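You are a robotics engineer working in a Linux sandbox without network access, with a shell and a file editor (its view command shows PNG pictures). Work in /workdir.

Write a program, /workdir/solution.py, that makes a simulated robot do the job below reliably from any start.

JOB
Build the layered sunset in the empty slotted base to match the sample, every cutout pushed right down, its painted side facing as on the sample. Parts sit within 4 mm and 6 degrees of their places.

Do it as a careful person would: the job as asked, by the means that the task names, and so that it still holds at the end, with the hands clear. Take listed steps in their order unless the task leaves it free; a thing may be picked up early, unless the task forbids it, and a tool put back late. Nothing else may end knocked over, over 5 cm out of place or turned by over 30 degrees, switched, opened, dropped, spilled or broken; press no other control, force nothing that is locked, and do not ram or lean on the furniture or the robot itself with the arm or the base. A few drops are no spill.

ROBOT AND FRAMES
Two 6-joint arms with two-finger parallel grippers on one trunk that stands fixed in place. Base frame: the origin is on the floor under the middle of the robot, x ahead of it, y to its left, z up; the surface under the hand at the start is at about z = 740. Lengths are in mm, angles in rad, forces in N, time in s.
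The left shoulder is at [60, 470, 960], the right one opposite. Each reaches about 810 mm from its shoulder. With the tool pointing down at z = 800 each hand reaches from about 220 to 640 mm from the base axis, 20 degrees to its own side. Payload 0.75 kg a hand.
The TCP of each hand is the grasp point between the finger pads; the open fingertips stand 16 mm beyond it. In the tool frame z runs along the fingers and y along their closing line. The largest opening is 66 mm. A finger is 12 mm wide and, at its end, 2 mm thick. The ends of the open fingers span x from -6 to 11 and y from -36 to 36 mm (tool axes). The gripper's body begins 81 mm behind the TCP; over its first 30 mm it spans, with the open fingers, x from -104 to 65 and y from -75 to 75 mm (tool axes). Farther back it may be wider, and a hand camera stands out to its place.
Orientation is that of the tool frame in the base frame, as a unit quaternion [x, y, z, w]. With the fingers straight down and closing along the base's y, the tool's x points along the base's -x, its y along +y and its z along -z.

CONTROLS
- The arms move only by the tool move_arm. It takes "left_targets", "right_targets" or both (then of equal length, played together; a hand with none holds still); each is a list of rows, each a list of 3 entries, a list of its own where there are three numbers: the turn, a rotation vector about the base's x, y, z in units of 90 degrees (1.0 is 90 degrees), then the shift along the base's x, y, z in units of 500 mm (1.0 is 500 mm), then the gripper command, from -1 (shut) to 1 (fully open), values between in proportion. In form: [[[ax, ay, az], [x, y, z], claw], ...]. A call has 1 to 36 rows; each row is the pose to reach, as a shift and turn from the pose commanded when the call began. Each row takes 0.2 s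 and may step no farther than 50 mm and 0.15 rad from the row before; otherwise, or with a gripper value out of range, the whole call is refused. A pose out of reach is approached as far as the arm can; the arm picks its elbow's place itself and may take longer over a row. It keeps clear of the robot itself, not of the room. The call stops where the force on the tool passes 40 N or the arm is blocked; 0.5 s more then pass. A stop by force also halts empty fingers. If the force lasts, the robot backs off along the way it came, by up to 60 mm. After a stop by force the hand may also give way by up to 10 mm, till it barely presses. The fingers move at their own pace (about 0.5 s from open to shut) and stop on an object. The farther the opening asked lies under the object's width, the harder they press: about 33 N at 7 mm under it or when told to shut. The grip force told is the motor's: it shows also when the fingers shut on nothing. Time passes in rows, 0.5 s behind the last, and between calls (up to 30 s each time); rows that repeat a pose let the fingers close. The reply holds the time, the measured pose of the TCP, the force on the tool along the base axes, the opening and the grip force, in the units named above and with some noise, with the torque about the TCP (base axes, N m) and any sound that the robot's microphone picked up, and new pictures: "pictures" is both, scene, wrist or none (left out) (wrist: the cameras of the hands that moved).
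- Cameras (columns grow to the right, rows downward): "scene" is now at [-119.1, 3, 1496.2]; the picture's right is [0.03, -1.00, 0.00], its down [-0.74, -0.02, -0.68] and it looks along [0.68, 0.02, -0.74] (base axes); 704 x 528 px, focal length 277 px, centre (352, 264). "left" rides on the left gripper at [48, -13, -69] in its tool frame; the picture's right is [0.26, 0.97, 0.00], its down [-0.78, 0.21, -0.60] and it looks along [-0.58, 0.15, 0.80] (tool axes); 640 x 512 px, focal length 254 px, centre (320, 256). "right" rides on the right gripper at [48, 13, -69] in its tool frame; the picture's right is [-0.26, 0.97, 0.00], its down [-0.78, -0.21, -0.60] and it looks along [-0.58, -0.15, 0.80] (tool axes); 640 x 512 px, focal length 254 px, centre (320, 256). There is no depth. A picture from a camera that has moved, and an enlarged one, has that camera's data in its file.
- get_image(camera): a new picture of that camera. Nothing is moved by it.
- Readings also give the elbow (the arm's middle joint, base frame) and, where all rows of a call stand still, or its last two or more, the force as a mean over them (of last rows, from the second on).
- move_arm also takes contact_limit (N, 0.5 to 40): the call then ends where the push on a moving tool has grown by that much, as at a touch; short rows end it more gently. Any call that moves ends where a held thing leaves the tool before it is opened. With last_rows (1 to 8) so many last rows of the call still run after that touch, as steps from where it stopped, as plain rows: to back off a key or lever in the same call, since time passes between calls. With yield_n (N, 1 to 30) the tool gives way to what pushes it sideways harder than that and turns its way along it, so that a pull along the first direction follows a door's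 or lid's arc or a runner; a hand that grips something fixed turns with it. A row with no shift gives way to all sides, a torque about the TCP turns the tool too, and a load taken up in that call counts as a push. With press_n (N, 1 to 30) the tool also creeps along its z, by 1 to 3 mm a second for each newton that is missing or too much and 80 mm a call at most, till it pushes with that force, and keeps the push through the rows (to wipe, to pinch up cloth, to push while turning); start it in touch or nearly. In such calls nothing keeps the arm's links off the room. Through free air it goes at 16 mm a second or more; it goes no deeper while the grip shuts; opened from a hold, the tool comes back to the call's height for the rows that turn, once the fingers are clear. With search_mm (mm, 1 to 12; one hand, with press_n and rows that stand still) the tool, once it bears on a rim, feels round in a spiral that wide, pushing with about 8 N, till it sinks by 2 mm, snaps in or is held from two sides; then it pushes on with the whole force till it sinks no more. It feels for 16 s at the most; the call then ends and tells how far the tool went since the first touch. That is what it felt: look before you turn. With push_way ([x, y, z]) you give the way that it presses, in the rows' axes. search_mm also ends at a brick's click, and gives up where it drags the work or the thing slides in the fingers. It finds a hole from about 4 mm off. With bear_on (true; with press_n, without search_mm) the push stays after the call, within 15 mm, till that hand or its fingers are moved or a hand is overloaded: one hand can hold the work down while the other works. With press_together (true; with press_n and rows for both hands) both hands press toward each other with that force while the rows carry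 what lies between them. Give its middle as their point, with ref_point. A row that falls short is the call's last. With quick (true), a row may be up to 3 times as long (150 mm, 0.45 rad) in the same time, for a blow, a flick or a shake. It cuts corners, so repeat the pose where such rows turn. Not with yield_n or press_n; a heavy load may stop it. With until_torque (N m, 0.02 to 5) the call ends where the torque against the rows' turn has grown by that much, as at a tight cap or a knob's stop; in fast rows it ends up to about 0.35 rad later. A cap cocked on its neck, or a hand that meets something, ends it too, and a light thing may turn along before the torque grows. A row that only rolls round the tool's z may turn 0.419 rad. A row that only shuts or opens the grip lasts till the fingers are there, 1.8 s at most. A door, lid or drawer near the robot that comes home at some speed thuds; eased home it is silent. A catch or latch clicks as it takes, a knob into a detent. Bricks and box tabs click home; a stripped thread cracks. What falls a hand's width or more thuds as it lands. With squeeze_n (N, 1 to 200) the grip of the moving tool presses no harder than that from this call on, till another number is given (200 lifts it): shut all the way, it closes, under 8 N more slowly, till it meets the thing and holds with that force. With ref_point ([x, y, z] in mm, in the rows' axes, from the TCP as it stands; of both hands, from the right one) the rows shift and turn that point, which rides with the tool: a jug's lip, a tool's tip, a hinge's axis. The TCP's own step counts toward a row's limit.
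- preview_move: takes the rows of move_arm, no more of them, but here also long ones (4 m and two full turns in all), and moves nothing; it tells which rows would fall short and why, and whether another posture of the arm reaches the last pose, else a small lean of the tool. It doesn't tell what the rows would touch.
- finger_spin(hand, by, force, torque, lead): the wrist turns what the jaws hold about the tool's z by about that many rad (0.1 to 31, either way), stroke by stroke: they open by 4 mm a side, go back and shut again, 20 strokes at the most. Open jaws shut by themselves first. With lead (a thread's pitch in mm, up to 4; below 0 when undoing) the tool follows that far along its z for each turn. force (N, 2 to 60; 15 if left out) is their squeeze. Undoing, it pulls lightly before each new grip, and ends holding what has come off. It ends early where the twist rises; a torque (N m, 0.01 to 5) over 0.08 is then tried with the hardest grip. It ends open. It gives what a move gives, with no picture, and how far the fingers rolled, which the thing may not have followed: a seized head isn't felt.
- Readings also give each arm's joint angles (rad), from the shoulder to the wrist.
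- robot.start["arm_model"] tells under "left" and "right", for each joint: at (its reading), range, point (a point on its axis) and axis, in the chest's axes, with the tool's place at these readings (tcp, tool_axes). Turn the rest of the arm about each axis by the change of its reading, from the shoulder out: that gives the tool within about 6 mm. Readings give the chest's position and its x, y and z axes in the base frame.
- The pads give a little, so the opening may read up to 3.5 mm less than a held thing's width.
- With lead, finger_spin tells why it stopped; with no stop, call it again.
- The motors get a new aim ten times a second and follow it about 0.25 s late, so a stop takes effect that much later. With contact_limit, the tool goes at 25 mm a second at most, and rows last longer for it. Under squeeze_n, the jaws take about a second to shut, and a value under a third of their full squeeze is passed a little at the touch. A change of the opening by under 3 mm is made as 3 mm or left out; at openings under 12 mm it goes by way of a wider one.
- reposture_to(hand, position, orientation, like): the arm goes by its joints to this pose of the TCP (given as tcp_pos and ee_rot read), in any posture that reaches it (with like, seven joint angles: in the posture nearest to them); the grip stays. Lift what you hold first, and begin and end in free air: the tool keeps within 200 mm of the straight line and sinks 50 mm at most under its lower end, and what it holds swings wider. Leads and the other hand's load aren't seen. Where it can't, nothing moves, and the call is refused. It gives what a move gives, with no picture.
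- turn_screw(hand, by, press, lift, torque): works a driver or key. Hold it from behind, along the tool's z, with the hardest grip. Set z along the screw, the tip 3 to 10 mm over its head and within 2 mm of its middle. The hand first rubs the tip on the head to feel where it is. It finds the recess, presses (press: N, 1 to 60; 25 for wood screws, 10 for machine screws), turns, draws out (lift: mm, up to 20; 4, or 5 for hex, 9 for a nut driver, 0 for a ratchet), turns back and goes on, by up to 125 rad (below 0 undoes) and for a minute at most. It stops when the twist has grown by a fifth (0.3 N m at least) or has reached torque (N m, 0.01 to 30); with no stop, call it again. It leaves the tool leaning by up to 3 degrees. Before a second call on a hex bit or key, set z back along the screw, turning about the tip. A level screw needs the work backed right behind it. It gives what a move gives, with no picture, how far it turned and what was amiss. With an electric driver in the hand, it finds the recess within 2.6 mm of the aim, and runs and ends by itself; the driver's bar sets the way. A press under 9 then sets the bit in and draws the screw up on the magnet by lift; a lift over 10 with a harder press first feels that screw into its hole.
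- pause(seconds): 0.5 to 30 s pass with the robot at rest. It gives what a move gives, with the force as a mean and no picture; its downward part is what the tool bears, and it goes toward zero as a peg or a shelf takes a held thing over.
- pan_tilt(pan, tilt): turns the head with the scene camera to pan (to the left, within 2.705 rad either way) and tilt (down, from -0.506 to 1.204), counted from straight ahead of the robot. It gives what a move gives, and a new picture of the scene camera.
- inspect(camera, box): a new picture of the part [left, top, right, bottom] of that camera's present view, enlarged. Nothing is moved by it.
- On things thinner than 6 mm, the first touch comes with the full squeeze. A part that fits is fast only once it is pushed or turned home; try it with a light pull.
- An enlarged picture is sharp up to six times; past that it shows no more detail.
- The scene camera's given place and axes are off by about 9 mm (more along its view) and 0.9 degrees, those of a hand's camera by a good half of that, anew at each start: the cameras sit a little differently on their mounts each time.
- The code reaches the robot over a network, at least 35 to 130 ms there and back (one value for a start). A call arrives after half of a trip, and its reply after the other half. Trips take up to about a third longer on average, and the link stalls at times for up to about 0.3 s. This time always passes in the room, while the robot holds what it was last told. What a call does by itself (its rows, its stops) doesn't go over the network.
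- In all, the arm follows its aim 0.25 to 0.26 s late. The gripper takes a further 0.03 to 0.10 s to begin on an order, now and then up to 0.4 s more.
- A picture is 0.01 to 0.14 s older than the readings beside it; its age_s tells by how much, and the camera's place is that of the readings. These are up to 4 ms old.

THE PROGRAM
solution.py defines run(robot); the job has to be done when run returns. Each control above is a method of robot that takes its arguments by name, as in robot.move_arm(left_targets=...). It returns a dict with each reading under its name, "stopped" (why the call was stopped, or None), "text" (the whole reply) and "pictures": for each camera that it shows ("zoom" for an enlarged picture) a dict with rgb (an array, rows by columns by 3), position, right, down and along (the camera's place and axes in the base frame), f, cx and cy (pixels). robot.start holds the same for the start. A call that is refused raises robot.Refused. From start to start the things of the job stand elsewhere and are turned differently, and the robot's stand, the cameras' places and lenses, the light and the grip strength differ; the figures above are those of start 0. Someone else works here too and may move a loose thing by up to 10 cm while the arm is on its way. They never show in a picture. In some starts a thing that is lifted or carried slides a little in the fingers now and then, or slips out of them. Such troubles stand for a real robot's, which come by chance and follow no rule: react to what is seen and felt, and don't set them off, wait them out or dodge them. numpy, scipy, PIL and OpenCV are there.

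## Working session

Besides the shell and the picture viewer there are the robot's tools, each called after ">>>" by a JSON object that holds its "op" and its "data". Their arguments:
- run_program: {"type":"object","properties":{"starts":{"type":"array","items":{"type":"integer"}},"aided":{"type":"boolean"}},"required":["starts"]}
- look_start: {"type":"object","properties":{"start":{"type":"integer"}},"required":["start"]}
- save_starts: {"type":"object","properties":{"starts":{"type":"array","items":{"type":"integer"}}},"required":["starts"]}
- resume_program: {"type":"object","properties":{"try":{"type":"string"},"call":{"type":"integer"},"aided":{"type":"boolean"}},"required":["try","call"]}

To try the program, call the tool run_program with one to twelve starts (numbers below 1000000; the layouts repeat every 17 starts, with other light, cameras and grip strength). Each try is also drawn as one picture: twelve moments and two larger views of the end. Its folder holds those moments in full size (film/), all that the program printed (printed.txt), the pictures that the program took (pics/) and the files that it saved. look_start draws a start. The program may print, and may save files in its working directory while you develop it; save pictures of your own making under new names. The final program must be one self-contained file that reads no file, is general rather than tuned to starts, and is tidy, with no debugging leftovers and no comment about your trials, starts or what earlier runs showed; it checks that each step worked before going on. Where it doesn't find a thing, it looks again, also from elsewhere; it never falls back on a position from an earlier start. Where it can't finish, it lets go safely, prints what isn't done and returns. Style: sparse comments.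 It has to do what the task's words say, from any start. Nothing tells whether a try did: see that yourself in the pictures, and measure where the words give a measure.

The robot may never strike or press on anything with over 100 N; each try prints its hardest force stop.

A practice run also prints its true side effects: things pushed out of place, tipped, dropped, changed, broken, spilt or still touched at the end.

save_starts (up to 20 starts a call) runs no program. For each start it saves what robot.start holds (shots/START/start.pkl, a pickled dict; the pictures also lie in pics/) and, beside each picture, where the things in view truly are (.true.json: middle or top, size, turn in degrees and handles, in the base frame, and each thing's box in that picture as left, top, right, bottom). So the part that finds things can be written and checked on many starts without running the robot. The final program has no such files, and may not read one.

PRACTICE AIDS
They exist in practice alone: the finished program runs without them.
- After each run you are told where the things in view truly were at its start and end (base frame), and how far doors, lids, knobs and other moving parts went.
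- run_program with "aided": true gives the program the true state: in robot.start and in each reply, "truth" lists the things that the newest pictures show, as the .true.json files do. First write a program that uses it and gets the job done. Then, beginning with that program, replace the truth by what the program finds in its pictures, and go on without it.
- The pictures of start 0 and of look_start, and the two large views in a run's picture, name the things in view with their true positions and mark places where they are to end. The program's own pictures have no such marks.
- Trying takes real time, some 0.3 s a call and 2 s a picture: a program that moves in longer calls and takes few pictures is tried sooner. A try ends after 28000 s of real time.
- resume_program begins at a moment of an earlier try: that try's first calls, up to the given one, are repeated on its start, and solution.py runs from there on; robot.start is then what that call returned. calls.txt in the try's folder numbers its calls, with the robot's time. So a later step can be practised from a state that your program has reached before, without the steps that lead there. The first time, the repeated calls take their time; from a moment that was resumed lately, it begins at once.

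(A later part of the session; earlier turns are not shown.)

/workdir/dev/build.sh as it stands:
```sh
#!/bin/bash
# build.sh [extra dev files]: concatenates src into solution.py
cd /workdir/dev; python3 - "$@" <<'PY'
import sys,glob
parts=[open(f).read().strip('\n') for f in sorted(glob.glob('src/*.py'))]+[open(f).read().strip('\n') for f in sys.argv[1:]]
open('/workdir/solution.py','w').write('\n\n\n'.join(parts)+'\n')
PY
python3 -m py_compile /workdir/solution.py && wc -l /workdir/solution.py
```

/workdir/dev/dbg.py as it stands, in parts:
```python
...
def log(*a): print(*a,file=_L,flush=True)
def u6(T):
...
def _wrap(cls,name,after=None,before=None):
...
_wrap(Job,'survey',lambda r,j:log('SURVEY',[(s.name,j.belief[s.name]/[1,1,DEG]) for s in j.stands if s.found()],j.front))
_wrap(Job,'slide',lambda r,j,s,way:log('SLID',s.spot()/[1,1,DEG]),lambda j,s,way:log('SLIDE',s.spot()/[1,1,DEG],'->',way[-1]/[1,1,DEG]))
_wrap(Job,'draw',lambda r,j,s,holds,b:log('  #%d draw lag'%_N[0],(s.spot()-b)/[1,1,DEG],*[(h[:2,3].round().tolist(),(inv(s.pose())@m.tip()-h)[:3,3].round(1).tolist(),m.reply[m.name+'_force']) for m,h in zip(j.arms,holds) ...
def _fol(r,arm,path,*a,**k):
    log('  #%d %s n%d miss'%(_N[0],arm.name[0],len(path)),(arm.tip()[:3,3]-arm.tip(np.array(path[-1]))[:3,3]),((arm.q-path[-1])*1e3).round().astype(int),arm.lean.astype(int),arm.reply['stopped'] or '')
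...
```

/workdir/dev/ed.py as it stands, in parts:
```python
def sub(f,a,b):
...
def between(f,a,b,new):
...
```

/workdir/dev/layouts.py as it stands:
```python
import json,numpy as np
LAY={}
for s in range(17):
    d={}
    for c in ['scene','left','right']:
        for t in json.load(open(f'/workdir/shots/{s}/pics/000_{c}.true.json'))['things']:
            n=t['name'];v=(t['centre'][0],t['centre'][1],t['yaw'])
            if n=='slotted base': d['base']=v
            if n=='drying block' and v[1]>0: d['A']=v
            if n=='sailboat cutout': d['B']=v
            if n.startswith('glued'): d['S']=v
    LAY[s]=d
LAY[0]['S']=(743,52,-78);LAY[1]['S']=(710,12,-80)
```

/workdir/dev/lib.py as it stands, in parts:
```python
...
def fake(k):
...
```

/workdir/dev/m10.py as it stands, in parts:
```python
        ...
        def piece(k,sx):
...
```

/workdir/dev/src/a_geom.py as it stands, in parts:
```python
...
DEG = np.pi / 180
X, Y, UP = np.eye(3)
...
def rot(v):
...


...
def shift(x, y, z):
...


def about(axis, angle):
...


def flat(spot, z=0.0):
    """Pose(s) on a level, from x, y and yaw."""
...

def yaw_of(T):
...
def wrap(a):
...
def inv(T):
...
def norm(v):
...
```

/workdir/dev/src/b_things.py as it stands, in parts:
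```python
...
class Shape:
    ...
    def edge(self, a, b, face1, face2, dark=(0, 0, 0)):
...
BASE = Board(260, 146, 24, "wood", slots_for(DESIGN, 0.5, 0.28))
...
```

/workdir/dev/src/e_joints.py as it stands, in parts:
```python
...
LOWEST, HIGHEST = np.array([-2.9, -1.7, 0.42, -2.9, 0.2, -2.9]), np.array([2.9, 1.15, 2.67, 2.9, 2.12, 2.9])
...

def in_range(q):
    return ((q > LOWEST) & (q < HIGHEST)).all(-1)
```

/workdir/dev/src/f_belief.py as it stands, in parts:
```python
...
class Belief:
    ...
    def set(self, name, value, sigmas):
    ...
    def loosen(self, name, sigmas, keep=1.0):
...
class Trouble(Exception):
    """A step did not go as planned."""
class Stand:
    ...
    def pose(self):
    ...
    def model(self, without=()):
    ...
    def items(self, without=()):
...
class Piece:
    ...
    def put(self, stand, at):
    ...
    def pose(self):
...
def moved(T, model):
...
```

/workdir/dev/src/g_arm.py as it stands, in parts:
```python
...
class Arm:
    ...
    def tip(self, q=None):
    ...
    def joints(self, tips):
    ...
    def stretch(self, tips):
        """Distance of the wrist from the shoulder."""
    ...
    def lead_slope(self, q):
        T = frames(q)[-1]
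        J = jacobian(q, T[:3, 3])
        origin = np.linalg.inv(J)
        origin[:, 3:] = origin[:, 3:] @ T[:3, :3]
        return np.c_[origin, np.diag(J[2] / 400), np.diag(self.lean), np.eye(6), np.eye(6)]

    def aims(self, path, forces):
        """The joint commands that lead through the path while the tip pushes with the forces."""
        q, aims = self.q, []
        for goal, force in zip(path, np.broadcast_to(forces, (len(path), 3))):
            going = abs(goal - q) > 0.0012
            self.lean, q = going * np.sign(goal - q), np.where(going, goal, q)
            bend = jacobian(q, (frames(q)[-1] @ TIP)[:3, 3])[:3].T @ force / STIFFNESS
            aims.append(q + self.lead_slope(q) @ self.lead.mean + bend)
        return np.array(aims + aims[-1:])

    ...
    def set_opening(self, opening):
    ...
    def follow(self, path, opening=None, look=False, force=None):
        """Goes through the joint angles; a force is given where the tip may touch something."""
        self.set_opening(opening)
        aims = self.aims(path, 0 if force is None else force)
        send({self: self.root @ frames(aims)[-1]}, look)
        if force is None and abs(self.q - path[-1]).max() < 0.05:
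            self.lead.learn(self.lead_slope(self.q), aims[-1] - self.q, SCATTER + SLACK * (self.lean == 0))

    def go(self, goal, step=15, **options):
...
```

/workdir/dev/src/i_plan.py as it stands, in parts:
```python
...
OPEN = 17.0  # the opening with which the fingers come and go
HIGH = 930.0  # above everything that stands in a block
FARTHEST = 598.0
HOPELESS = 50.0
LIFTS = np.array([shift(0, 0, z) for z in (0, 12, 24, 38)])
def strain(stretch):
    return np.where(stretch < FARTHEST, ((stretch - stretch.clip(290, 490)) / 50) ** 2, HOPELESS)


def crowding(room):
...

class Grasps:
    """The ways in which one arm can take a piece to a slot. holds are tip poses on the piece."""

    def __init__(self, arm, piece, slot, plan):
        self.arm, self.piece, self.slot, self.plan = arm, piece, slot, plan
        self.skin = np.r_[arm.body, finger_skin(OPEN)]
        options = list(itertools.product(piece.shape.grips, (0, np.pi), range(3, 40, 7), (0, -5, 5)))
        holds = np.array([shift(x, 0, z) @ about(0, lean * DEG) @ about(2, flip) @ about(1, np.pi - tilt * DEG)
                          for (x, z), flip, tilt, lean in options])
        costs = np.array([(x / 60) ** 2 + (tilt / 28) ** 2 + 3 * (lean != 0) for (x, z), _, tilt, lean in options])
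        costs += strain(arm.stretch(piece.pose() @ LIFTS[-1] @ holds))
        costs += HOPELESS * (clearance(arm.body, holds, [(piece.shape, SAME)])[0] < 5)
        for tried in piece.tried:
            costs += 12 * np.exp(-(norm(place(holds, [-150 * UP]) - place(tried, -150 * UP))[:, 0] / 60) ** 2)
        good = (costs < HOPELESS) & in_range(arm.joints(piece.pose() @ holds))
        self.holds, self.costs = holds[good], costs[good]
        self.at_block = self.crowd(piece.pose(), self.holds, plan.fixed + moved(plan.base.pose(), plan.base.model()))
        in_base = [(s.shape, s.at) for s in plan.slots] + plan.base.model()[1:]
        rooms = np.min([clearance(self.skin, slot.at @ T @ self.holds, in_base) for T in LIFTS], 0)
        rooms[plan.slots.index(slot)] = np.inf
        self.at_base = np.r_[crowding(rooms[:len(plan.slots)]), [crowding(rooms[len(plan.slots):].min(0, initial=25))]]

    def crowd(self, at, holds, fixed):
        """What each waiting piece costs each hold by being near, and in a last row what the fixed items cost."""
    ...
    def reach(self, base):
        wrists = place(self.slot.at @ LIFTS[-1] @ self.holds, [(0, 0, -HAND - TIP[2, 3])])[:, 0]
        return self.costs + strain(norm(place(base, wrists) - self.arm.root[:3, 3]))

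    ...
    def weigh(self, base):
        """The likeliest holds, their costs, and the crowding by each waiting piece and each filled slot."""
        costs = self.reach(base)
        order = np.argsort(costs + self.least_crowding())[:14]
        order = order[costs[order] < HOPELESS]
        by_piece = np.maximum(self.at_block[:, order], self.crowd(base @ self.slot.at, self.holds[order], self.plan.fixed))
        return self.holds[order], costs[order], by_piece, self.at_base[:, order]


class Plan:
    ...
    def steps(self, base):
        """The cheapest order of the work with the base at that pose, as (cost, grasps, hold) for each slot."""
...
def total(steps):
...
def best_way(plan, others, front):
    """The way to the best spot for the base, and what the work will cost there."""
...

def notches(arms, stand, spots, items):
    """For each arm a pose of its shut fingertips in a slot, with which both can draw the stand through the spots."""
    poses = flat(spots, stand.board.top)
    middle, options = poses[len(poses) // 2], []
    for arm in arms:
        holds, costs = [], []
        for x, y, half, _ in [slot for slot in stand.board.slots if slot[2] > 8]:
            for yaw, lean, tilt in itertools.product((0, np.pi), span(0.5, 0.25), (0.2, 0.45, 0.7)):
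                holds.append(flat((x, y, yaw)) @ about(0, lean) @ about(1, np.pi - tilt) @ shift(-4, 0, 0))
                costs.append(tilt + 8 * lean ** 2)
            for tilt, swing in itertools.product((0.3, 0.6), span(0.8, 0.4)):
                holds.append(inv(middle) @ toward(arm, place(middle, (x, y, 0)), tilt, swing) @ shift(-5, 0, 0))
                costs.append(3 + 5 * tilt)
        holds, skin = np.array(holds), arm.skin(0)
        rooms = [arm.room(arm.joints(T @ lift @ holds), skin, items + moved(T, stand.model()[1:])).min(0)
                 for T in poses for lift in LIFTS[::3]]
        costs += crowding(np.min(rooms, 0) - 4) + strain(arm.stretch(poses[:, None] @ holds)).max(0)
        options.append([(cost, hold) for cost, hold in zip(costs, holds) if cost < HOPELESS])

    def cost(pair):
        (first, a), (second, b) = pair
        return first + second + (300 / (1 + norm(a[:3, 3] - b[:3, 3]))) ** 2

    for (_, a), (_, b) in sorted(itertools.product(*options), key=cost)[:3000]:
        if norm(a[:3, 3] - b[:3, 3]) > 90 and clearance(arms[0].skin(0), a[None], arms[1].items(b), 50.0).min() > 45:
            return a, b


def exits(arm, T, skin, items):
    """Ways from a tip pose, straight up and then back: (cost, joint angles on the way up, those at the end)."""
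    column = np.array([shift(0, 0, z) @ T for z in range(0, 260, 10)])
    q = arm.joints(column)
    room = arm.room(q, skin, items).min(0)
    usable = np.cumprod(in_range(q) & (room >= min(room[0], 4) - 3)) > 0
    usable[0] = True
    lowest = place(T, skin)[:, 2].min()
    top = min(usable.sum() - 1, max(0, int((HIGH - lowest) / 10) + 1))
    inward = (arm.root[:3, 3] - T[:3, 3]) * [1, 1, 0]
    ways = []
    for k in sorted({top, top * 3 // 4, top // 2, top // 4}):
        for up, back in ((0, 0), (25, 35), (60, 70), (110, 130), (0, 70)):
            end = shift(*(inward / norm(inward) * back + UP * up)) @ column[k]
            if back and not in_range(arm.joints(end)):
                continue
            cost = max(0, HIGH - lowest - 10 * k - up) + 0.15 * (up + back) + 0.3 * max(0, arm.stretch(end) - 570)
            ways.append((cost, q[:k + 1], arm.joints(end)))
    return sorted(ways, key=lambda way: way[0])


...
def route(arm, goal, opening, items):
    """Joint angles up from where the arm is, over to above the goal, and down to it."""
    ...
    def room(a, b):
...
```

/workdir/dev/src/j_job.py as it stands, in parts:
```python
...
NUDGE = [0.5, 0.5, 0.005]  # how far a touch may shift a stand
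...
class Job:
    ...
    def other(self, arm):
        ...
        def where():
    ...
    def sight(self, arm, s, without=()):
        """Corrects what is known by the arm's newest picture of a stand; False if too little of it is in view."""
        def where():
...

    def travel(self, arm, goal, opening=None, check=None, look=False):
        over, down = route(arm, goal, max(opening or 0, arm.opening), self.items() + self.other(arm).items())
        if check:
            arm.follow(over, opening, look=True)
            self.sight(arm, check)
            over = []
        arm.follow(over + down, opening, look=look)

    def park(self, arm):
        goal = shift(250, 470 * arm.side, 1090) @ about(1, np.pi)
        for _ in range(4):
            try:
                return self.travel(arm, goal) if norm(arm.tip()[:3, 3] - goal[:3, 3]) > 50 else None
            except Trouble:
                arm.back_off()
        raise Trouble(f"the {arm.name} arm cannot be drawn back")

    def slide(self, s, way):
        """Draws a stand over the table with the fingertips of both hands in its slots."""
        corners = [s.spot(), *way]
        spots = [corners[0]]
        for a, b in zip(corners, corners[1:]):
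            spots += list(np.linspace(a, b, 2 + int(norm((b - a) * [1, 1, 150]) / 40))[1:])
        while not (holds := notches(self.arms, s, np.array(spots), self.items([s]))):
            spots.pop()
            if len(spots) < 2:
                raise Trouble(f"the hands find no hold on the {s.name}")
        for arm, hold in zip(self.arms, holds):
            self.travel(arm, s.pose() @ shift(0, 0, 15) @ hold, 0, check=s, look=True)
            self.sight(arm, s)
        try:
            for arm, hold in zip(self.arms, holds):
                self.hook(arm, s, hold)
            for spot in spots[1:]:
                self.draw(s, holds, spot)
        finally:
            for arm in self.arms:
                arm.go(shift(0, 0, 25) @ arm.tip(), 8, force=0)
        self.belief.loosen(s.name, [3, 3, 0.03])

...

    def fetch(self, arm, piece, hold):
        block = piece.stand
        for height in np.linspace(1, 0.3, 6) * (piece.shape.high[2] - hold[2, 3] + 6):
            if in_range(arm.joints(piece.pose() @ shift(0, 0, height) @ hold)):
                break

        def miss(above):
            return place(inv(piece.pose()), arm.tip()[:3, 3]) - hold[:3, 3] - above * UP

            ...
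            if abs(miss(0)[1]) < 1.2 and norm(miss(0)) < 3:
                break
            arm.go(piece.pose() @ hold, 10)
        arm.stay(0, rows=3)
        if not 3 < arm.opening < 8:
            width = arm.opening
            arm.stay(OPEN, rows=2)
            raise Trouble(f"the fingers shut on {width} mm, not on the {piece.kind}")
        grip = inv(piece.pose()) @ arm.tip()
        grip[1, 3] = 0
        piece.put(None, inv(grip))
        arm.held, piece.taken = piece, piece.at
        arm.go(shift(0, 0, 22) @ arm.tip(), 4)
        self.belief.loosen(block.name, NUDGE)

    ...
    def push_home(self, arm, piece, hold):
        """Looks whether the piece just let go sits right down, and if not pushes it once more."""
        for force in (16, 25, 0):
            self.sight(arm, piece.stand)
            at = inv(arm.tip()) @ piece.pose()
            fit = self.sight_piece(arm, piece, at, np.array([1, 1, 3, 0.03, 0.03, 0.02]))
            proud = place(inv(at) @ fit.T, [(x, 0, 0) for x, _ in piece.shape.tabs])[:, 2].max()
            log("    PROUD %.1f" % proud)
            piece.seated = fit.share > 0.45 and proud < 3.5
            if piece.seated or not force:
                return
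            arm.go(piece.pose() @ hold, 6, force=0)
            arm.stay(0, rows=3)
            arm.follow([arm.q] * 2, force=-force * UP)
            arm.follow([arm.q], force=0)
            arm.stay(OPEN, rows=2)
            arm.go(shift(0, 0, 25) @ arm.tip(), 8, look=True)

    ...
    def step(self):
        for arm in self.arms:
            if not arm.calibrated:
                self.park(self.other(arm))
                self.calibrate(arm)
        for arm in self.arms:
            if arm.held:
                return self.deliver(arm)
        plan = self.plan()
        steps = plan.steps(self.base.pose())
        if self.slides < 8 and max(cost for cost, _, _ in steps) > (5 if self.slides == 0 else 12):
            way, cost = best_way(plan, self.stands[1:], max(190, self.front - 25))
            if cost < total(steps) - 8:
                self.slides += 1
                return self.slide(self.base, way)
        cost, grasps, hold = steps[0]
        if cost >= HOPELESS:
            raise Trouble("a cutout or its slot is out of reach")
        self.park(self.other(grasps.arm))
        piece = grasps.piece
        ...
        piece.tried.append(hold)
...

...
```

```bash
cd /workdir/dev && cp -r src src_bak4 && python3 - <<'E'
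from ed import *
# reach guard
sub('g','''        origin = np.linalg.inv(J)
''','''        origin = np.linalg.inv(J)
''')
sub('g','''        self.set_opening(opening)
        aims = self.aims(path, 0 if force is None else force)
''','''        if not in_range(np.array(path), 0.06).all():
            raise Trouble(f"the {self.name} arm does not reach there")
        self.set_opening(opening)
        aims = self.aims(path, 0 if force is None else force)
''')
sub('g','''            aims.append(q + self.lead_slope(q) @ self.lead.mean + bend)''','''            aims.append(q + (self.lead_slope(q) @ self.lead.mean).clip(-0.12, 0.12) + bend)''')
sub('e','''def in_range(q):
    return ((q > LOWEST) & (q < HIGHEST)).all(-1)''','''def in_range(q, grace=0.0):
    return ((q > LOWEST - grace) & (q < HIGHEST + grace)).all(-1)''')
sub('i','''    return np.where(stretch < FARTHEST, ((stretch - stretch.clip(290, 490)) / 50) ** 2, HOPELESS)''',
'''    cost = ((stretch - stretch.clip(290, 490)) / 50) ** 2 + ((stretch - 570).clip(0) / 7) ** 2
    return np.where(stretch < FARTHEST, cost, HOPELESS)''')
# lean only at the block
sub('i','''        self.holds, self.costs = holds[good], costs[good]
''','''        self.holds, self.costs = holds[good], costs[good]
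        self.carried = np.array([squared(hold) for hold in self.holds]).reshape(-1, 4, 4)
''')
sub('i','slot.at @ T @ self.holds, in_base','slot.at @ T @ self.carried, in_base')
sub('i','self.slot.at @ LIFTS[-1] @ self.holds,','self.slot.at @ LIFTS[-1] @ self.carried,')
sub('i','self.crowd(base @ self.slot.at, self.holds[order],','self.crowd(base @ self.slot.at, self.carried[order],')
sub('i','''class Grasps:''','''def squared(hold):
    """The hold once the pads lie flat on the piece's faces."""
    turn = np.cross(hold[:3, 1], Y * np.sign(hold[1, 1]))
    return pose(rot(turn) @ hold[:3, :3], hold[:3, 3] * [1, 0, 1])


class Grasps:''')
sub('j','''        grip = inv(piece.pose()) @ arm.tip()
        grip[1, 3] = 0
        piece.put(None, inv(grip))''','''        piece.put(None, inv(squared(inv(piece.pose()) @ arm.tip())))''')
between('j','    def travel(self','    def park','''    def travel(self, arm, goal, opening=None, check=None, look=False):
        over, down = route(arm, goal, max(opening or 0, arm.opening), self.items() + self.other(arm).items())
        if check or opening is not None:
            arm.follow(over, look=bool(check))
            over = []
        if check:
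            self.sight(arm, check)
        arm.follow(over + down, opening, look=look)

''')
sub('j','piece.seated = fit.share > 0.45 and proud < 3.5','piece.seated = fit.share > 0.45 and proud < (3.5 if force == 16 else 5)')
# wall grip
between('i','def notches(','def exits(','''def handle(arms, base, spots, items):
    """The arm and hold on the wall between a long slot and the edge with which the base is best drawn through the spots."""
    poses, best = flat(spots, BASE.top), (HOPELESS, None, None)
    options = list(itertools.product([s[:2] for s in BASE.slots if abs(s[1]) > 50 and s[2] > 10], (0, np.pi), range(5, 40, 6)))
    holds = np.array([flat((x, y + np.sign(y) * (STRADDLE / 2 + 1), flip)) @ shift(0.07 * tilt, 0, 0)
                      @ about(1, np.pi - tilt * DEG) for (x, y), flip, tilt in options])
    for arm in arms:
        skin = arm.skin(STRADDLE)
        rooms = [arm.room(arm.joints(T @ lift @ holds), skin, items + moved(T, base.model()[1:])).min(0)
                 for T in poses for lift in LIFTS[::3]]
        costs = np.array([(tilt / 25) ** 2 + abs(x) / 50 for (x, _), _, tilt in options])
        costs += crowding(np.min(rooms, 0) - 2) + strain(arm.stretch(poses[:, None] @ holds)).max(0)
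        best = min(best, (costs.min(), arm, holds[costs.argmin()]), key=lambda option: option[0])
    return best[1:]


''')
sub('i','HIGH = 930.0','STRADDLE = 21.0  # that with which they go round the wall of the base\nHIGH = 930.0')
between('j','    def slide(self','    def fetch(self','''    def slide(self, way):
        """Draws the base over the table, held by the wall between a slot and its edge."""
        base, spots = self.base, [self.base.spot()]
        for corner in way:
            spots += list(np.linspace(spots[-1], corner, 2 + int(norm((corner - spots[-1]) * [1, 1, 150]) / 40))[1:])
        while (found := handle(self.arms, base, np.array(spots), self.items([base])))[0] is None:
            spots.pop()
            if len(spots) < 2:
                raise Trouble("the hands find no hold on the base")
        arm, hold = found
        log("  HANDLE", arm.name, hold[:3, 3], hold[:3, 2].round(2).tolist(), len(spots))

        def aim(height, aside=0):
            return base.pose() @ shift(0, aside, height) @ hold

        def off():
            return (inv(base.pose()) @ arm.tip() - hold)[:3, 3]

        self.park(self.other(arm))
        self.travel(arm, aim(20), STRADDLE, check=base, look=True)
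        for aside in (0, 0, 1.5, -1.5, 3, -3):
            self.sight(arm, base)
            for _ in range(4):
                arm.follow(arm.joints(np.array([aim(height, aside) for height in (16, 16, 6)])))
                if abs(off()[1] - aside) < 1 and abs(off()[0]) < 2:
                    break
            arm.go(aim(-7, aside), 3, look=True, force=-2 * UP)
            self.belief.loosen(base.name, NUDGE)
            self.sight(arm, base)
            log("    HOOK", off(), arm.reply[arm.name + "_force"])
            if off()[2] < -2.5:
                break
            arm.go(aim(18), 6, look=True, force=0)
        else:
            raise Trouble("the finger finds no slot in the base")
        try:
            arm.follow([arm.q] * 3, 0, force=0)
            log("    GRIP", arm.opening)
            for spot in spots[1:]:
                self.draw(arm, spot)
        finally:
            arm.follow([arm.q] * 2, 16, force=0)
            arm.go(shift(0, 0, 25) @ arm.tip(), 8, force=0)
            self.belief.loosen(base.name, [3, 3, 0.03])

    def draw(self, arm, spot):
        base = self.base
        hold = inv(base.pose()) @ arm.tip()
        tips = flat(np.linspace(base.spot(), spot, 7)[1:], BASE.top) @ hold
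        way = tips[-1, :3, 3] - tips[0, :3, 3]
        self.belief.loosen(base.name, [5, 5, 0.04])
        arm.follow(arm.joints(tips), look=True, force=3 * way / (norm(way) + 1))
        T = arm.tip() @ inv(hold)
        self.belief.set(base.name, (*T[:2, 3], spot[2] + wrap(yaw_of(T) - spot[2])), [8, 8, 0.08])
        self.sight(arm, base)
        log("  #%d draw lag" % _N[0], (base.spot() - spot) / [1, 1, DEG], u6(inv(base.pose()) @ T), (inv(base.pose()) @ arm.tip())[:3, 3], arm.opening, arm.reply[arm.name + "_force"], arm.reply[arm.name + "_ft_torque"])
        if not 9 < arm.opening < 18:
            raise Trouble("the base has slipped from the fingers")

''')
sub('j','self.slide(self.base, way)','self.slide(way)')
between('dbg.py',"_wrap(Job,'slide'","def _fol","""_wrap(Job,'slide',lambda r,j,way:log('SLID',j.base.spot()/[1,1,DEG]),lambda j,way:log('SLIDE',j.base.spot()/[1,1,DEG],'->',way[-1]/[1,1,DEG]))
""")
E
cat > x5.py <<'E'
class _Stop(Exception): pass
def _nofetch(*a,**k): raise _Stop()
Job.fetch=_nofetch
_run5=run
def run(robot):
    try: _run5(robot)
    except _Stop: print('stop',_N[0])
E
cat > m33.py <<'E'
from lib import *
for k in range(17):
    j=fake(k);t=time.time();out=[]
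    for n in range(4):
        plan=j.plan();steps=plan.steps(j.base.pose());mx=max(c for c,_,_ in steps)
        out.append('tot %.0f max %.0f'%(total(steps),mx))
        if mx<=(5 if n==0 else 12): break
        way,cost=best_way(plan,j.stands[1:],max(190,j.front-25))
        if not cost<total(steps)-8: break
        spots=[j.base.spot()]
        for c in way: spots+=list(np.linspace(spots[-1],c,2+int(norm((c-spots[-1])*[1,1,150])/40))[1:])
        N=len(spots)
        while (f:=handle(j.arms,j.base,np.array(spots),j.items([j.base])))[0] is None and len(spots)>1: spots.pop()
        if f[0] is None or len(spots)<2: out.append('NO HANDLE');break
        out.append('%s->%s %s %s %d/%d'%((j.base.spot()/[1,1,DEG]).round(),(spots[-1]/[1,1,DEG]).round(),f[0].name,f[1][:2,3].round(),len(spots),N))
        j.belief.set('base',spots[-1],[1,1,.01])
    print(k,*out,'%.0fs'%(time.time()-t),flush=True)
E
python3 m33.py
```

```text
0 tot 81 max 50 [442. -63. -15.]->[344. -49. -45.] right [ 14. -68.] 5/5 tot 13 max 4 2s
1 tot 22 max 5 [420.  88. -95.]->[280.  18. -95.] left [-79.  68.] 5/5 tot 7 max 1 2s
2 tot 256 max 50 [476.  75. -32.]->[322. -23. -62.] left [-80.  68.] 7/7 tot 13 max 3 2s
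3 tot 120 max 50 [ 376.  -63. -167.]->[ 334.  -21. -187.] left [ 13. -68.] 3/3 tot 18 max 5 2s
4 tot 26 max 10 [ 336.   46. -179.]->[ 322.    4. -179.] left [ 14. -68.] 3/3 tot 17 max 4 2s
5 tot 194 max 50 [ 516.   55. -174.]->[ 334.   -1. -174.] left [ 13. -68.] 7/7 tot 18 max 5 3s
6 tot 172 max 50 [455.  82.  -5.]->[399.  26.  -5.] left [-80.  68.] 3/3 tot 34 max 5 2s
7 tot 38 max 22 [ 398.   38. -126.]->[ 314.   38. -116.] left [ 14. -68.] 5/5 tot 10 max 2 3s
8 tot 282 max 50 [529. -12.  92.]->[308.  37.  92.] right [-79.  68.] 8/9 tot 19 max 5 3s
9 tot 232 max 50 [448.  -5.  36.]->[322.  23.  66.] right [ 16. -68.] 5/5 tot 16 max 4 2s
10 tot 170 max 50 [427.  -1. -37.]->[315.  -1. -67.] right [ 14. -68.] 5/5 tot 12 max 3 2s
11 tot 67 max 30 [369.  66.  90.]->[271. -32.  90.] left [ 13. -68.] 5/5 tot 15 max 3 2s
12 tot 20 max 5 1s
13 tot 115 max 50 [430. 125. 176.]->[360. 181. 196.] left [ 14. -68.] 5/5 tot 28 max 12 [360. 181. 196.]->[332. 125. 226.] left [ 14. -68.] 6/6 tot 15 max 4 5s
14 tot 197 max 50 [497.  16. 175.]->[371.   2. 175.] left [ 12. -68.] 5/5 tot 44 max 15 3s
15 tot 117 max 50 [442. 127. -57.]->[274.  57. -87.] left [-80.  68.] 7/7 tot 7 max 1 2s
16 tot 111 max 50 [ 352.  -26. -154.]->[ 324.    2. -124.] left [ 14. -68.] 5/5 tot 12 max 4 2s
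```

```bash
cd /workdir/dev && ./build.sh dbg.py x5.py
```

```text
1666 /workdir/solution.py
```

>>> {"op": "run_program", "data": {"starts": [2,3,8,14]}}

```text
start 2: the program ran to its end; ended at 117 s after 42 calls; force stops 0; side effects: none; picture: runs/030_start2/film.png
truly, at the start (base frame, mm): slotted base middle [476.0, 75.0, 752.0], turned -32.0 degrees; sky panel middle [507.0, 371.0, 828.0], turned -114.0 degrees; lighthouse cutout middle [495.0, 480.0, 793.0], turned -114.0 degrees; cloud cutout middle [460.0, 402.0, 804.0], turned -114.0 degrees; tall pine cutout middle [422.0, 315.0, 791.0], turned -114.0 degrees; hill cutout middle [428.0, 466.0, 773.0], turned -114.0 degrees; short pine cutout middle [374.0, 342.0, 779.0], turned -114.0 degrees; mountain cutout middle [588.0, -276.0, 788.0], turned -75.0 degrees; sun cutout middle [512.0, -203.0, 804.0], turned -75.0 degrees; sailboat cutout middle [535.0, -290.0, 788.0], turned -75.0 degrees; cloud cutout middle [557.0, -377.0, 804.0], turned -75.0 degrees; wave cutout middle [481.0, -304.0, 763.0], turned -75.0 degrees; drying block middle [456.0, 393.0, 750.0], turned -114.0 degrees; drying block middle [535.0, -290.0, 750.0], turned -75.0 degrees
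truly, at the end (base frame, mm): slotted base middle [316.0, -8.0, 752.0], turned -64.0 degrees; sky panel middle [507.0, 371.0, 828.0], turned -114.0 degrees; lighthouse cutout middle [495.0, 480.0, 793.0], turned -114.0 degrees; cloud cutout middle [460.0, 402.0, 804.0], turned -114.0 degrees; tall pine cutout middle [422.0, 315.0, 791.0], turned -114.0 degrees; hill cutout middle [428.0, 466.0, 773.0], turned -114.0 degrees; short pine cutout middle [374.0, 342.0, 779.0], turned -114.0 degrees; mountain cutout middle [588.0, -276.0, 788.0], turned -75.0 degrees; sun cutout middle [512.0, -203.0, 804.0], turned -75.0 degrees; sailboat cutout middle [535.0, -290.0, 788.0], turned -75.0 degrees; cloud cutout middle [557.0, -377.0, 804.0], turned -75.0 degrees; wave cutout middle [481.0, -304.0, 763.0], turned -75.0 degrees; drying block middle [456.0, 393.0, 750.0], turned -114.0 degrees
Looking again: the base is not where it was
stop 42

start 3: the program ran to its end; ended at 114 s after 42 calls; force stops 0; side effects: none; picture: runs/030_start3/film.png
truly, at the start (base frame, mm): slotted base middle [376.0, -63.0, 752.0], turned -167.0 degrees; sky panel middle [432.0, 195.0, 828.0], turned -113.0 degrees; lighthouse cutout middle [418.0, 304.0, 793.0], turned -113.0 degrees; cloud cutout middle [385.0, 226.0, 804.0], turned -113.0 degrees; tall pine cutout middle [348.0, 138.0, 791.0], turned -113.0 degrees; hill cutout middle [352.0, 289.0, 773.0], turned -113.0 degrees; short pine cutout middle [300.0, 164.0, 779.0], turned -113.0 degrees; mountain cutout middle [456.0, -336.0, 788.0], turned -94.0 degrees; sun cutout middle [407.0, -242.0, 804.0], turned -94.0 degrees; sailboat cutout middle [401.0, -332.0, 788.0], turned -94.0 degrees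; cloud cutout middle [395.0, -422.0, 804.0], turned -94.0 degrees; wave cutout middle [346.0, -328.0, 763.0], turned -94.0 degrees; drying block middle [381.0, 217.0, 750.0], turned -113.0 degrees; drying block middle [401.0, -332.0, 750.0], turned -94.0 degrees; glued sunset sample middle [706.0, -57.0, 862.0], turned -84.0 degrees
truly, at the end (base frame, mm): slotted base middle [349.0, -22.0, 752.0], turned 169.0 degrees; sky panel middle [432.0, 195.0, 828.0], turned -113.0 degrees; lighthouse cutout middle [418.0, 304.0, 793.0], turned -113.0 degrees; cloud cutout middle [385.0, 226.0, 804.0], turned -113.0 degrees; tall pine cutout middle [348.0, 138.0, 791.0], turned -113.0 degrees; hill cutout middle [352.0, 289.0, 773.0], turned -113.0 degrees; short pine cutout middle [300.0, 164.0, 779.0], turned -113.0 degrees; mountain cutout middle [456.0, -336.0, 788.0], turned -94.0 degrees; sun cutout middle [407.0, -242.0, 804.0], turned -94.0 degrees; sailboat cutout middle [401.0, -332.0, 788.0], turned -94.0 degrees; cloud cutout middle [395.0, -422.0, 804.0], turned -94.0 degrees; wave cutout middle [346.0, -328.0, 763.0], turned -94.0 degrees; drying block middle [401.0, -332.0, 750.0], turned -94.0 degrees; glued sunset sample middle [706.0, -57.0, 862.0], turned -84.0 degrees; drying block middle [381.0, 217.0, 750.0], turned -113.0 degrees
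Looking again: the base is not where it was
stop 42

start 8: the program ran to its end; ended at 103 s after 38 calls; force stops 0; side effects: none; picture: runs/030_start8/film.png
truly, at the start (base frame, mm): slotted base middle [529.0, -12.0, 752.0], turned 92.0 degrees; sky panel middle [561.0, 302.0, 828.0], turned -87.0 degrees; lighthouse cutout middle [502.0, 394.0, 793.0], turned -87.0 degrees; cloud cutout middle [506.0, 309.0, 804.0], turned -87.0 degrees; tall pine cutout middle [510.0, 214.0, 791.0], turned -87.0 degrees; hill cutout middle [449.0, 352.0, 773.0], turned -87.0 degrees; short pine cutout middle [455.0, 217.0, 779.0], turned -87.0 degrees; mountain cutout middle [467.0, -337.0, 788.0], turned -73.0 degrees; sun cutout middle [387.0, -267.0, 804.0], turned -73.0 degrees; sailboat cutout middle [414.0, -353.0, 788.0], turned -73.0 degrees; cloud cutout middle [441.0, -439.0, 804.0], turned -73.0 degrees; wave cutout middle [362.0, -370.0, 763.0], turned -73.0 degrees; drying block middle [506.0, 299.0, 750.0], turned -87.0 degrees; glued sunset sample middle [713.0, 64.0, 862.0], turned -92.0 degrees; drying block middle [414.0, -353.0, 750.0], turned -73.0 degrees
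truly, at the end (base frame, mm): slotted base middle [322.0, 32.0, 752.0], turned 89.0 degrees; sky panel middle [561.0, 302.0, 828.0], turned -87.0 degrees; lighthouse cutout middle [502.0, 394.0, 793.0], turned -87.0 degrees; cloud cutout middle [506.0, 309.0, 804.0], turned -87.0 degrees; tall pine cutout middle [510.0, 214.0, 791.0], turned -87.0 degrees; hill cutout middle [449.0, 352.0, 773.0], turned -87.0 degrees; short pine cutout middle [455.0, 217.0, 779.0], turned -87.0 degrees; mountain cutout middle [467.0, -337.0, 788.0], turned -73.0 degrees; sun cutout middle [387.0, -267.0, 804.0], turned -73.0 degrees; sailboat cutout middle [414.0, -353.0, 788.0], turned -73.0 degrees; cloud cutout middle [441.0, -439.0, 804.0], turned -73.0 degrees; wave cutout middle [362.0, -370.0, 763.0], turned -73.0 degrees; drying block middle [414.0, -353.0, 750.0], turned -73.0 degrees
stop 38

start 14: the program ran to its end; ended at 90 s after 36 calls; force stops 0; side effects: none; picture: runs/030_start14/film.png
truly, at the start (base frame, mm): slotted base middle [497.0, 16.0, 752.0], turned 175.0 degrees; sky panel middle [478.0, 305.0, 828.0], turned -94.0 degrees; lighthouse cutout middle [430.0, 404.0, 793.0], turned -94.0 degrees; cloud cutout middle [424.0, 319.0, 804.0], turned -94.0 degrees; tall pine cutout middle [417.0, 224.0, 791.0], turned -94.0 degrees; hill cutout middle [372.0, 368.0, 773.0], turned -94.0 degrees; short pine cutout middle [363.0, 233.0, 779.0], turned -94.0 degrees; mountain cutout middle [671.0, -330.0, 788.0], turned -94.0 degrees; sun cutout middle [622.0, -237.0, 804.0], turned -94.0 degrees; sailboat cutout middle [616.0, -327.0, 788.0], turned -94.0 degrees; cloud cutout middle [611.0, -417.0, 804.0], turned -94.0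 degrees; wave cutout middle [561.0, -324.0, 763.0], turned -94.0 degrees; drying block middle [423.0, 309.0, 750.0], turned -94.0 degrees
truly, at the end (base frame, mm): slotted base middle [379.0, 66.0, 752.0], turned -163.0 degrees; sky panel middle [478.0, 305.0, 828.0], turned -94.0 degrees; lighthouse cutout middle [430.0, 404.0, 793.0], turned -94.0 degrees; cloud cutout middle [424.0, 319.0, 804.0], turned -94.0 degrees; hill cutout middle [372.0, 368.0, 773.0], turned -94.0 degrees; short pine cutout middle [363.0, 233.0, 779.0], turned -94.0 degrees; mountain cutout middle [671.0, -330.0, 788.0], turned -94.0 degrees; sun cutout middle [622.0, -237.0, 804.0], turned -94.0 degrees; sailboat cutout middle [616.0, -327.0, 788.0], turned -94.0 degrees; cloud cutout middle [611.0, -417.0, 804.0], turned -94.0 degrees; wave cutout middle [561.0, -324.0, 763.0], turned -94.0 degrees; drying block middle [423.0, 309.0, 750.0], turned -94.0 degrees
stop 36
```

```bash
cd /workdir; for s in 2 3 8 14; do echo $s; grep -E "SLID|draw lag|TROUB|HOOK|HANDLE|GRIP|SURVEY" runs/030_start$s/log.txt | tr -s ' ' | sed 's/array//g'| cut -c1-170 | sed 's/.(.block 1.*//'; done
```

```text
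2
SURVEY [('base', ([466.4, 91. , -31.8])),
SLIDE [475.8 76.4 -31.8] -> [321.8 -21.6 -61.8]
 HANDLE left [-79.7 67.5 0. ] [0.09, 0.0, -1.0] 7
TROUBLE #26 the base is not where it was
SLID [476.2 76.2 -31.9]
SURVEY [('base', ([468.5, 16.9, -31.6])),
SLIDE [468.5 16.9 -31.6] -> [314.5 -11.1 -61.6]
 HANDLE left [-79.7 67.5 0. ] [0.09, 0.0, -1.0] 7
 HOOK [-1.8 1. -7.7] [-4.3, 5.5, 3.6]
 GRIP 13.6
 #34 draw lag [11.9 6.7 3.4] [-2.1 -3.1 0.2 -0.6 0.5 -1.7] [-81.8 66.2 -8.1] 13.6 [5.6, -2.6, -0.6] [-0.04, -0.29, 0.45]
 #35 draw lag [16.5 6.7 5.6] [-4.5 -4.8 -0.1 -0.3 0.4 -3.7] [-82.2 66.1 -8.2] 14.3 [6.3, -2.7, 0.4] [0.11, -0.12, 0.47]
 #36 draw lag [17.3 7. 5.5] [-4.1 -4.4 0.5 -0.6 -0.1 -3.3] [-82.6 65.9 -8.3] 15.5 [6.2, -2.0, 0.1] [0.14, -0.24, 0.47]
 #37 draw lag [13.4 6.2 2.9] [-1. -0.9 1. -0.8 0.1 -0.7] [-82.8 65.8 -8.3] 15.8 [6.8, -2.6, 0.6] [0.1, -0.17, 0.43]
 #38 draw lag [11.4 5.4 1.3] [ 0.6 1. 0.7 -0.6 -0.1 0.7] [-83. 65.8 -8.4] 15.5 [5.3, -2.2, 0.0] [0.15, -0.24, 0.41]
 #39 draw lag [8.6 4.6 0.3] [ 1.8 2.5 0.9 -0.8 0.1 1.7] [-83.1 65.7 -8.3] 15.2 [5.5, -1.7, 0.0] [0.09, -0.26, 0.49]
SLID [323.1 -6.5 -61.3]
3
SURVEY [('base', ([ 372.5, -64.3, -166.3])),
SLIDE [ 375.3 -62.8 -166.9] -> [ 333.3 -20.8 -186.9]
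 HANDLE left [ 13.2 -67.5 0. ] [-0.19, 0.0, -0.98] 3
TROUBLE #26 the base is not where it was
SLID [ 375.9 -63.4 -167. ]
SURVEY [('base', ([ 460.1, -86.9, -166.7])),
SLIDE [ 460.1 -86.9 -166.7] -> [ 334.1 -16.9 -186.7]
 HANDLE right [-81.6 67.5 0. ] [-0.39, 0.0, -0.92] 5
 HOOK [ 1.1 2.2 -6.9] [-4.4, -2.5, 4.3]
 GRIP 13.4
 #37 draw lag [10.7 -9. -2.4] [ 1.2 -0.4 -0.6 0.2 0.1 0.9] [-79.8 66.2 -7.5] 13.4 [8.1, 0.5, 0.7] [-0.05, -0.26, -0.05]
 #38 draw lag [ 15.9 -10.9 -2.8] [ 0.8 0.2 0.2 0. -0.2 0.1] [-79. 66.3 -7.5] 13.7 [8.0, -0.9, -0.2] [0.2, 0.05, -0.13]
 #39 draw lag [ 17. -10.7 -2.8] [ 0.7 -0. -0. -0.1 0. -0. ] [-78.3 66.3 -7.5] 13.7 [7.5, -1.5, -0.7] [-0.15, -0.17, -0.15]
 #40 draw lag [19.7 -9.4 -3. ] [ 0.7 0.1 -0.3 -0.1 0.3 0.1] [-77.6 66.3 -7.5] 13.7 [9.3, -1.2, -0.6] [0.13, 0.07, -0.19]
SLID [ 353.9 -26.3 -189.7]
8
SURVEY [('base', ([524. , -7.1, 91.8])),
SLIDE [531.3 -7.6 91.7] -> [279.3 48.4 91.7]
 HANDLE right [-78.8 67.5 0. ] [0.29, 0.0, -0.96] 8
 HOOK [-0.7 1.7 -8.1] [-3.8, -3.4, 8.0]
 GRIP 13.4
 #29 draw lag [ 9.1 -9.9 -2.5] [ 0.3 -1.2 0.2 0.4 -0.4 0.6] [-79.9 66.4 -8.2] 13.6 [8.8, 2.5, -2.7] [0.01, -0.29, -0.27]
 #30 draw lag [ 15.3 -12.5 -3.2] [ 0.5 0.8 0.4 0.4 -0.6 0.6] [-79.9 66.5 -8. ] 13.8 [6.4, 0.2, -0.7] [-0.04, -0.18, -0.4]
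 #31 draw lag [ 18.9 -14.1 -3.5] [ 0.6 0.7 0.2 0.3 -0.4 0.6] [-79.9 66.5 -7.9] 13.8 [7.7, -0.5, -1.1] [0.03, -0.37, -0.51]
 #32 draw lag [ 14.2 -10.5 -3.3] [ 0.3 -0.2 0.3 0.5 -0.4 0.3] [-79.8 65.8 -7.8] 13.8 [6.3, 1.5, -1.6] [-0.02, -0.26, -0.48]
 #33 draw lag [ 17. -11.2 -3.6] [ 0.2 1.1 -0. 0.6 -0.2 0.5] [-80. 66.4 -7. ] 14.1 [5.5, -0.4, -3.0] [-0.07, -0.11, -0.46]
 #34 draw lag [ 19.8 -11.1 -3.4] [ 0.5 0.7 0.4 0.3 -0.3 0.6] [-80.1 66.5 -6.6] 14.1 [7.2, 0.8, -2.0] [-0.03, -0.27, -0.52]
 #35 draw lag [19.1 -9.7 -3.1] [-0.2 -0.3 0.1 0.5 -0.5 -0.2] [-80. 66.5 -6.4] 14.1 [5.7, 0.2, 0.6] [-0.06, -0.2, -0.55]
SLID [329.9 31.7 88.6]
14
SURVEY [('base', ([472.2, 43.4, 177.2])),
SLIDE [493.4 28.6 176.4] -> [367.4 70.6 196.4]
 HANDLE left [ 12.8 -67.5 0. ] [-0.29, 0.0, -0.96] 5
 HOOK [-0.1 -1.6 -6.8] [-5.4, 5.4, 4.2]
 GRIP 13.4
 #31 draw lag [5.3 6.9 2. ] [ 0.4 2.2 -0.3 -0.1 -0.2 -0.6] [ 13.8 -66.3 -7.4] 13.4 [7.4, -5.5, -2.2] [0.02, 0.0, 0.19]
 #32 draw lag [7.9 6.9 1.6] [ 0.7 0.1 -0.2 -0.1 -0.3 -0.2] [ 14.4 -66.3 -7.2] 13.4 [7.4, -3.7, 1.1] [0.01, -0.15, 0.2]
 #33 draw lag [8.4 6.2 1.8] [ 0.3 0. 0.9 0.1 -0.3 0. ] [ 14.8 -66.3 -6.5] 13.4 [7.0, -4.1, -0.3] [-0.09, -0.09, 0.12]
 #34 draw lag [8.6 6.3 1.6] [ 0.3 0. 0.7 0.2 -0. 0.1] [ 15.3 -66.3 -5.7] 13.4 [6.6, -2.0, -0.1] [-0.02, -0.03, 0.16]
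SLID [376. 76.8 198. ]
```

```bash
cd /workdir/dev && python3 - <<'E'
from ed import *
sub('j','force=3 * way / (norm(way) + 1))','force=7 * way / (norm(way) + 1))')
sub('j','''                self.draw(arm, spot)
''','''                self.draw(arm, spot)
            if norm((base.spot() - spots[-1]) * [1, 1, 150]) > 12:
                self.draw(arm, spots[-1])
''')
E
./build.sh dbg.py; cat > /workdir/dev/res.py <<'E'
import sys,glob,re
for d in sorted(sum((glob.glob('/workdir/runs/%s_*'%a) for a in sys.argv[1:]),[])):
    print(d.split('/')[-1], sorted(x.split('/')[-1] for x in glob.glob(d+'/*') if not x.endswith('.jpg')))
    break
E
python3 res.py 029; tail -5 /workdir/runs/029_start3/printed.txt
```

```text
1659 /workdir/solution.py
029_start10 ['calls.txt', 'film', 'film.png', 'log.txt', 'moves.pkl', 'pics', 'printed.txt', 'solution.py']
Looking again: the fingertips slid off the base
Looking again: the fingertips slid off the base
calls 246 cpu 61 placed 11 ['mountain']
```

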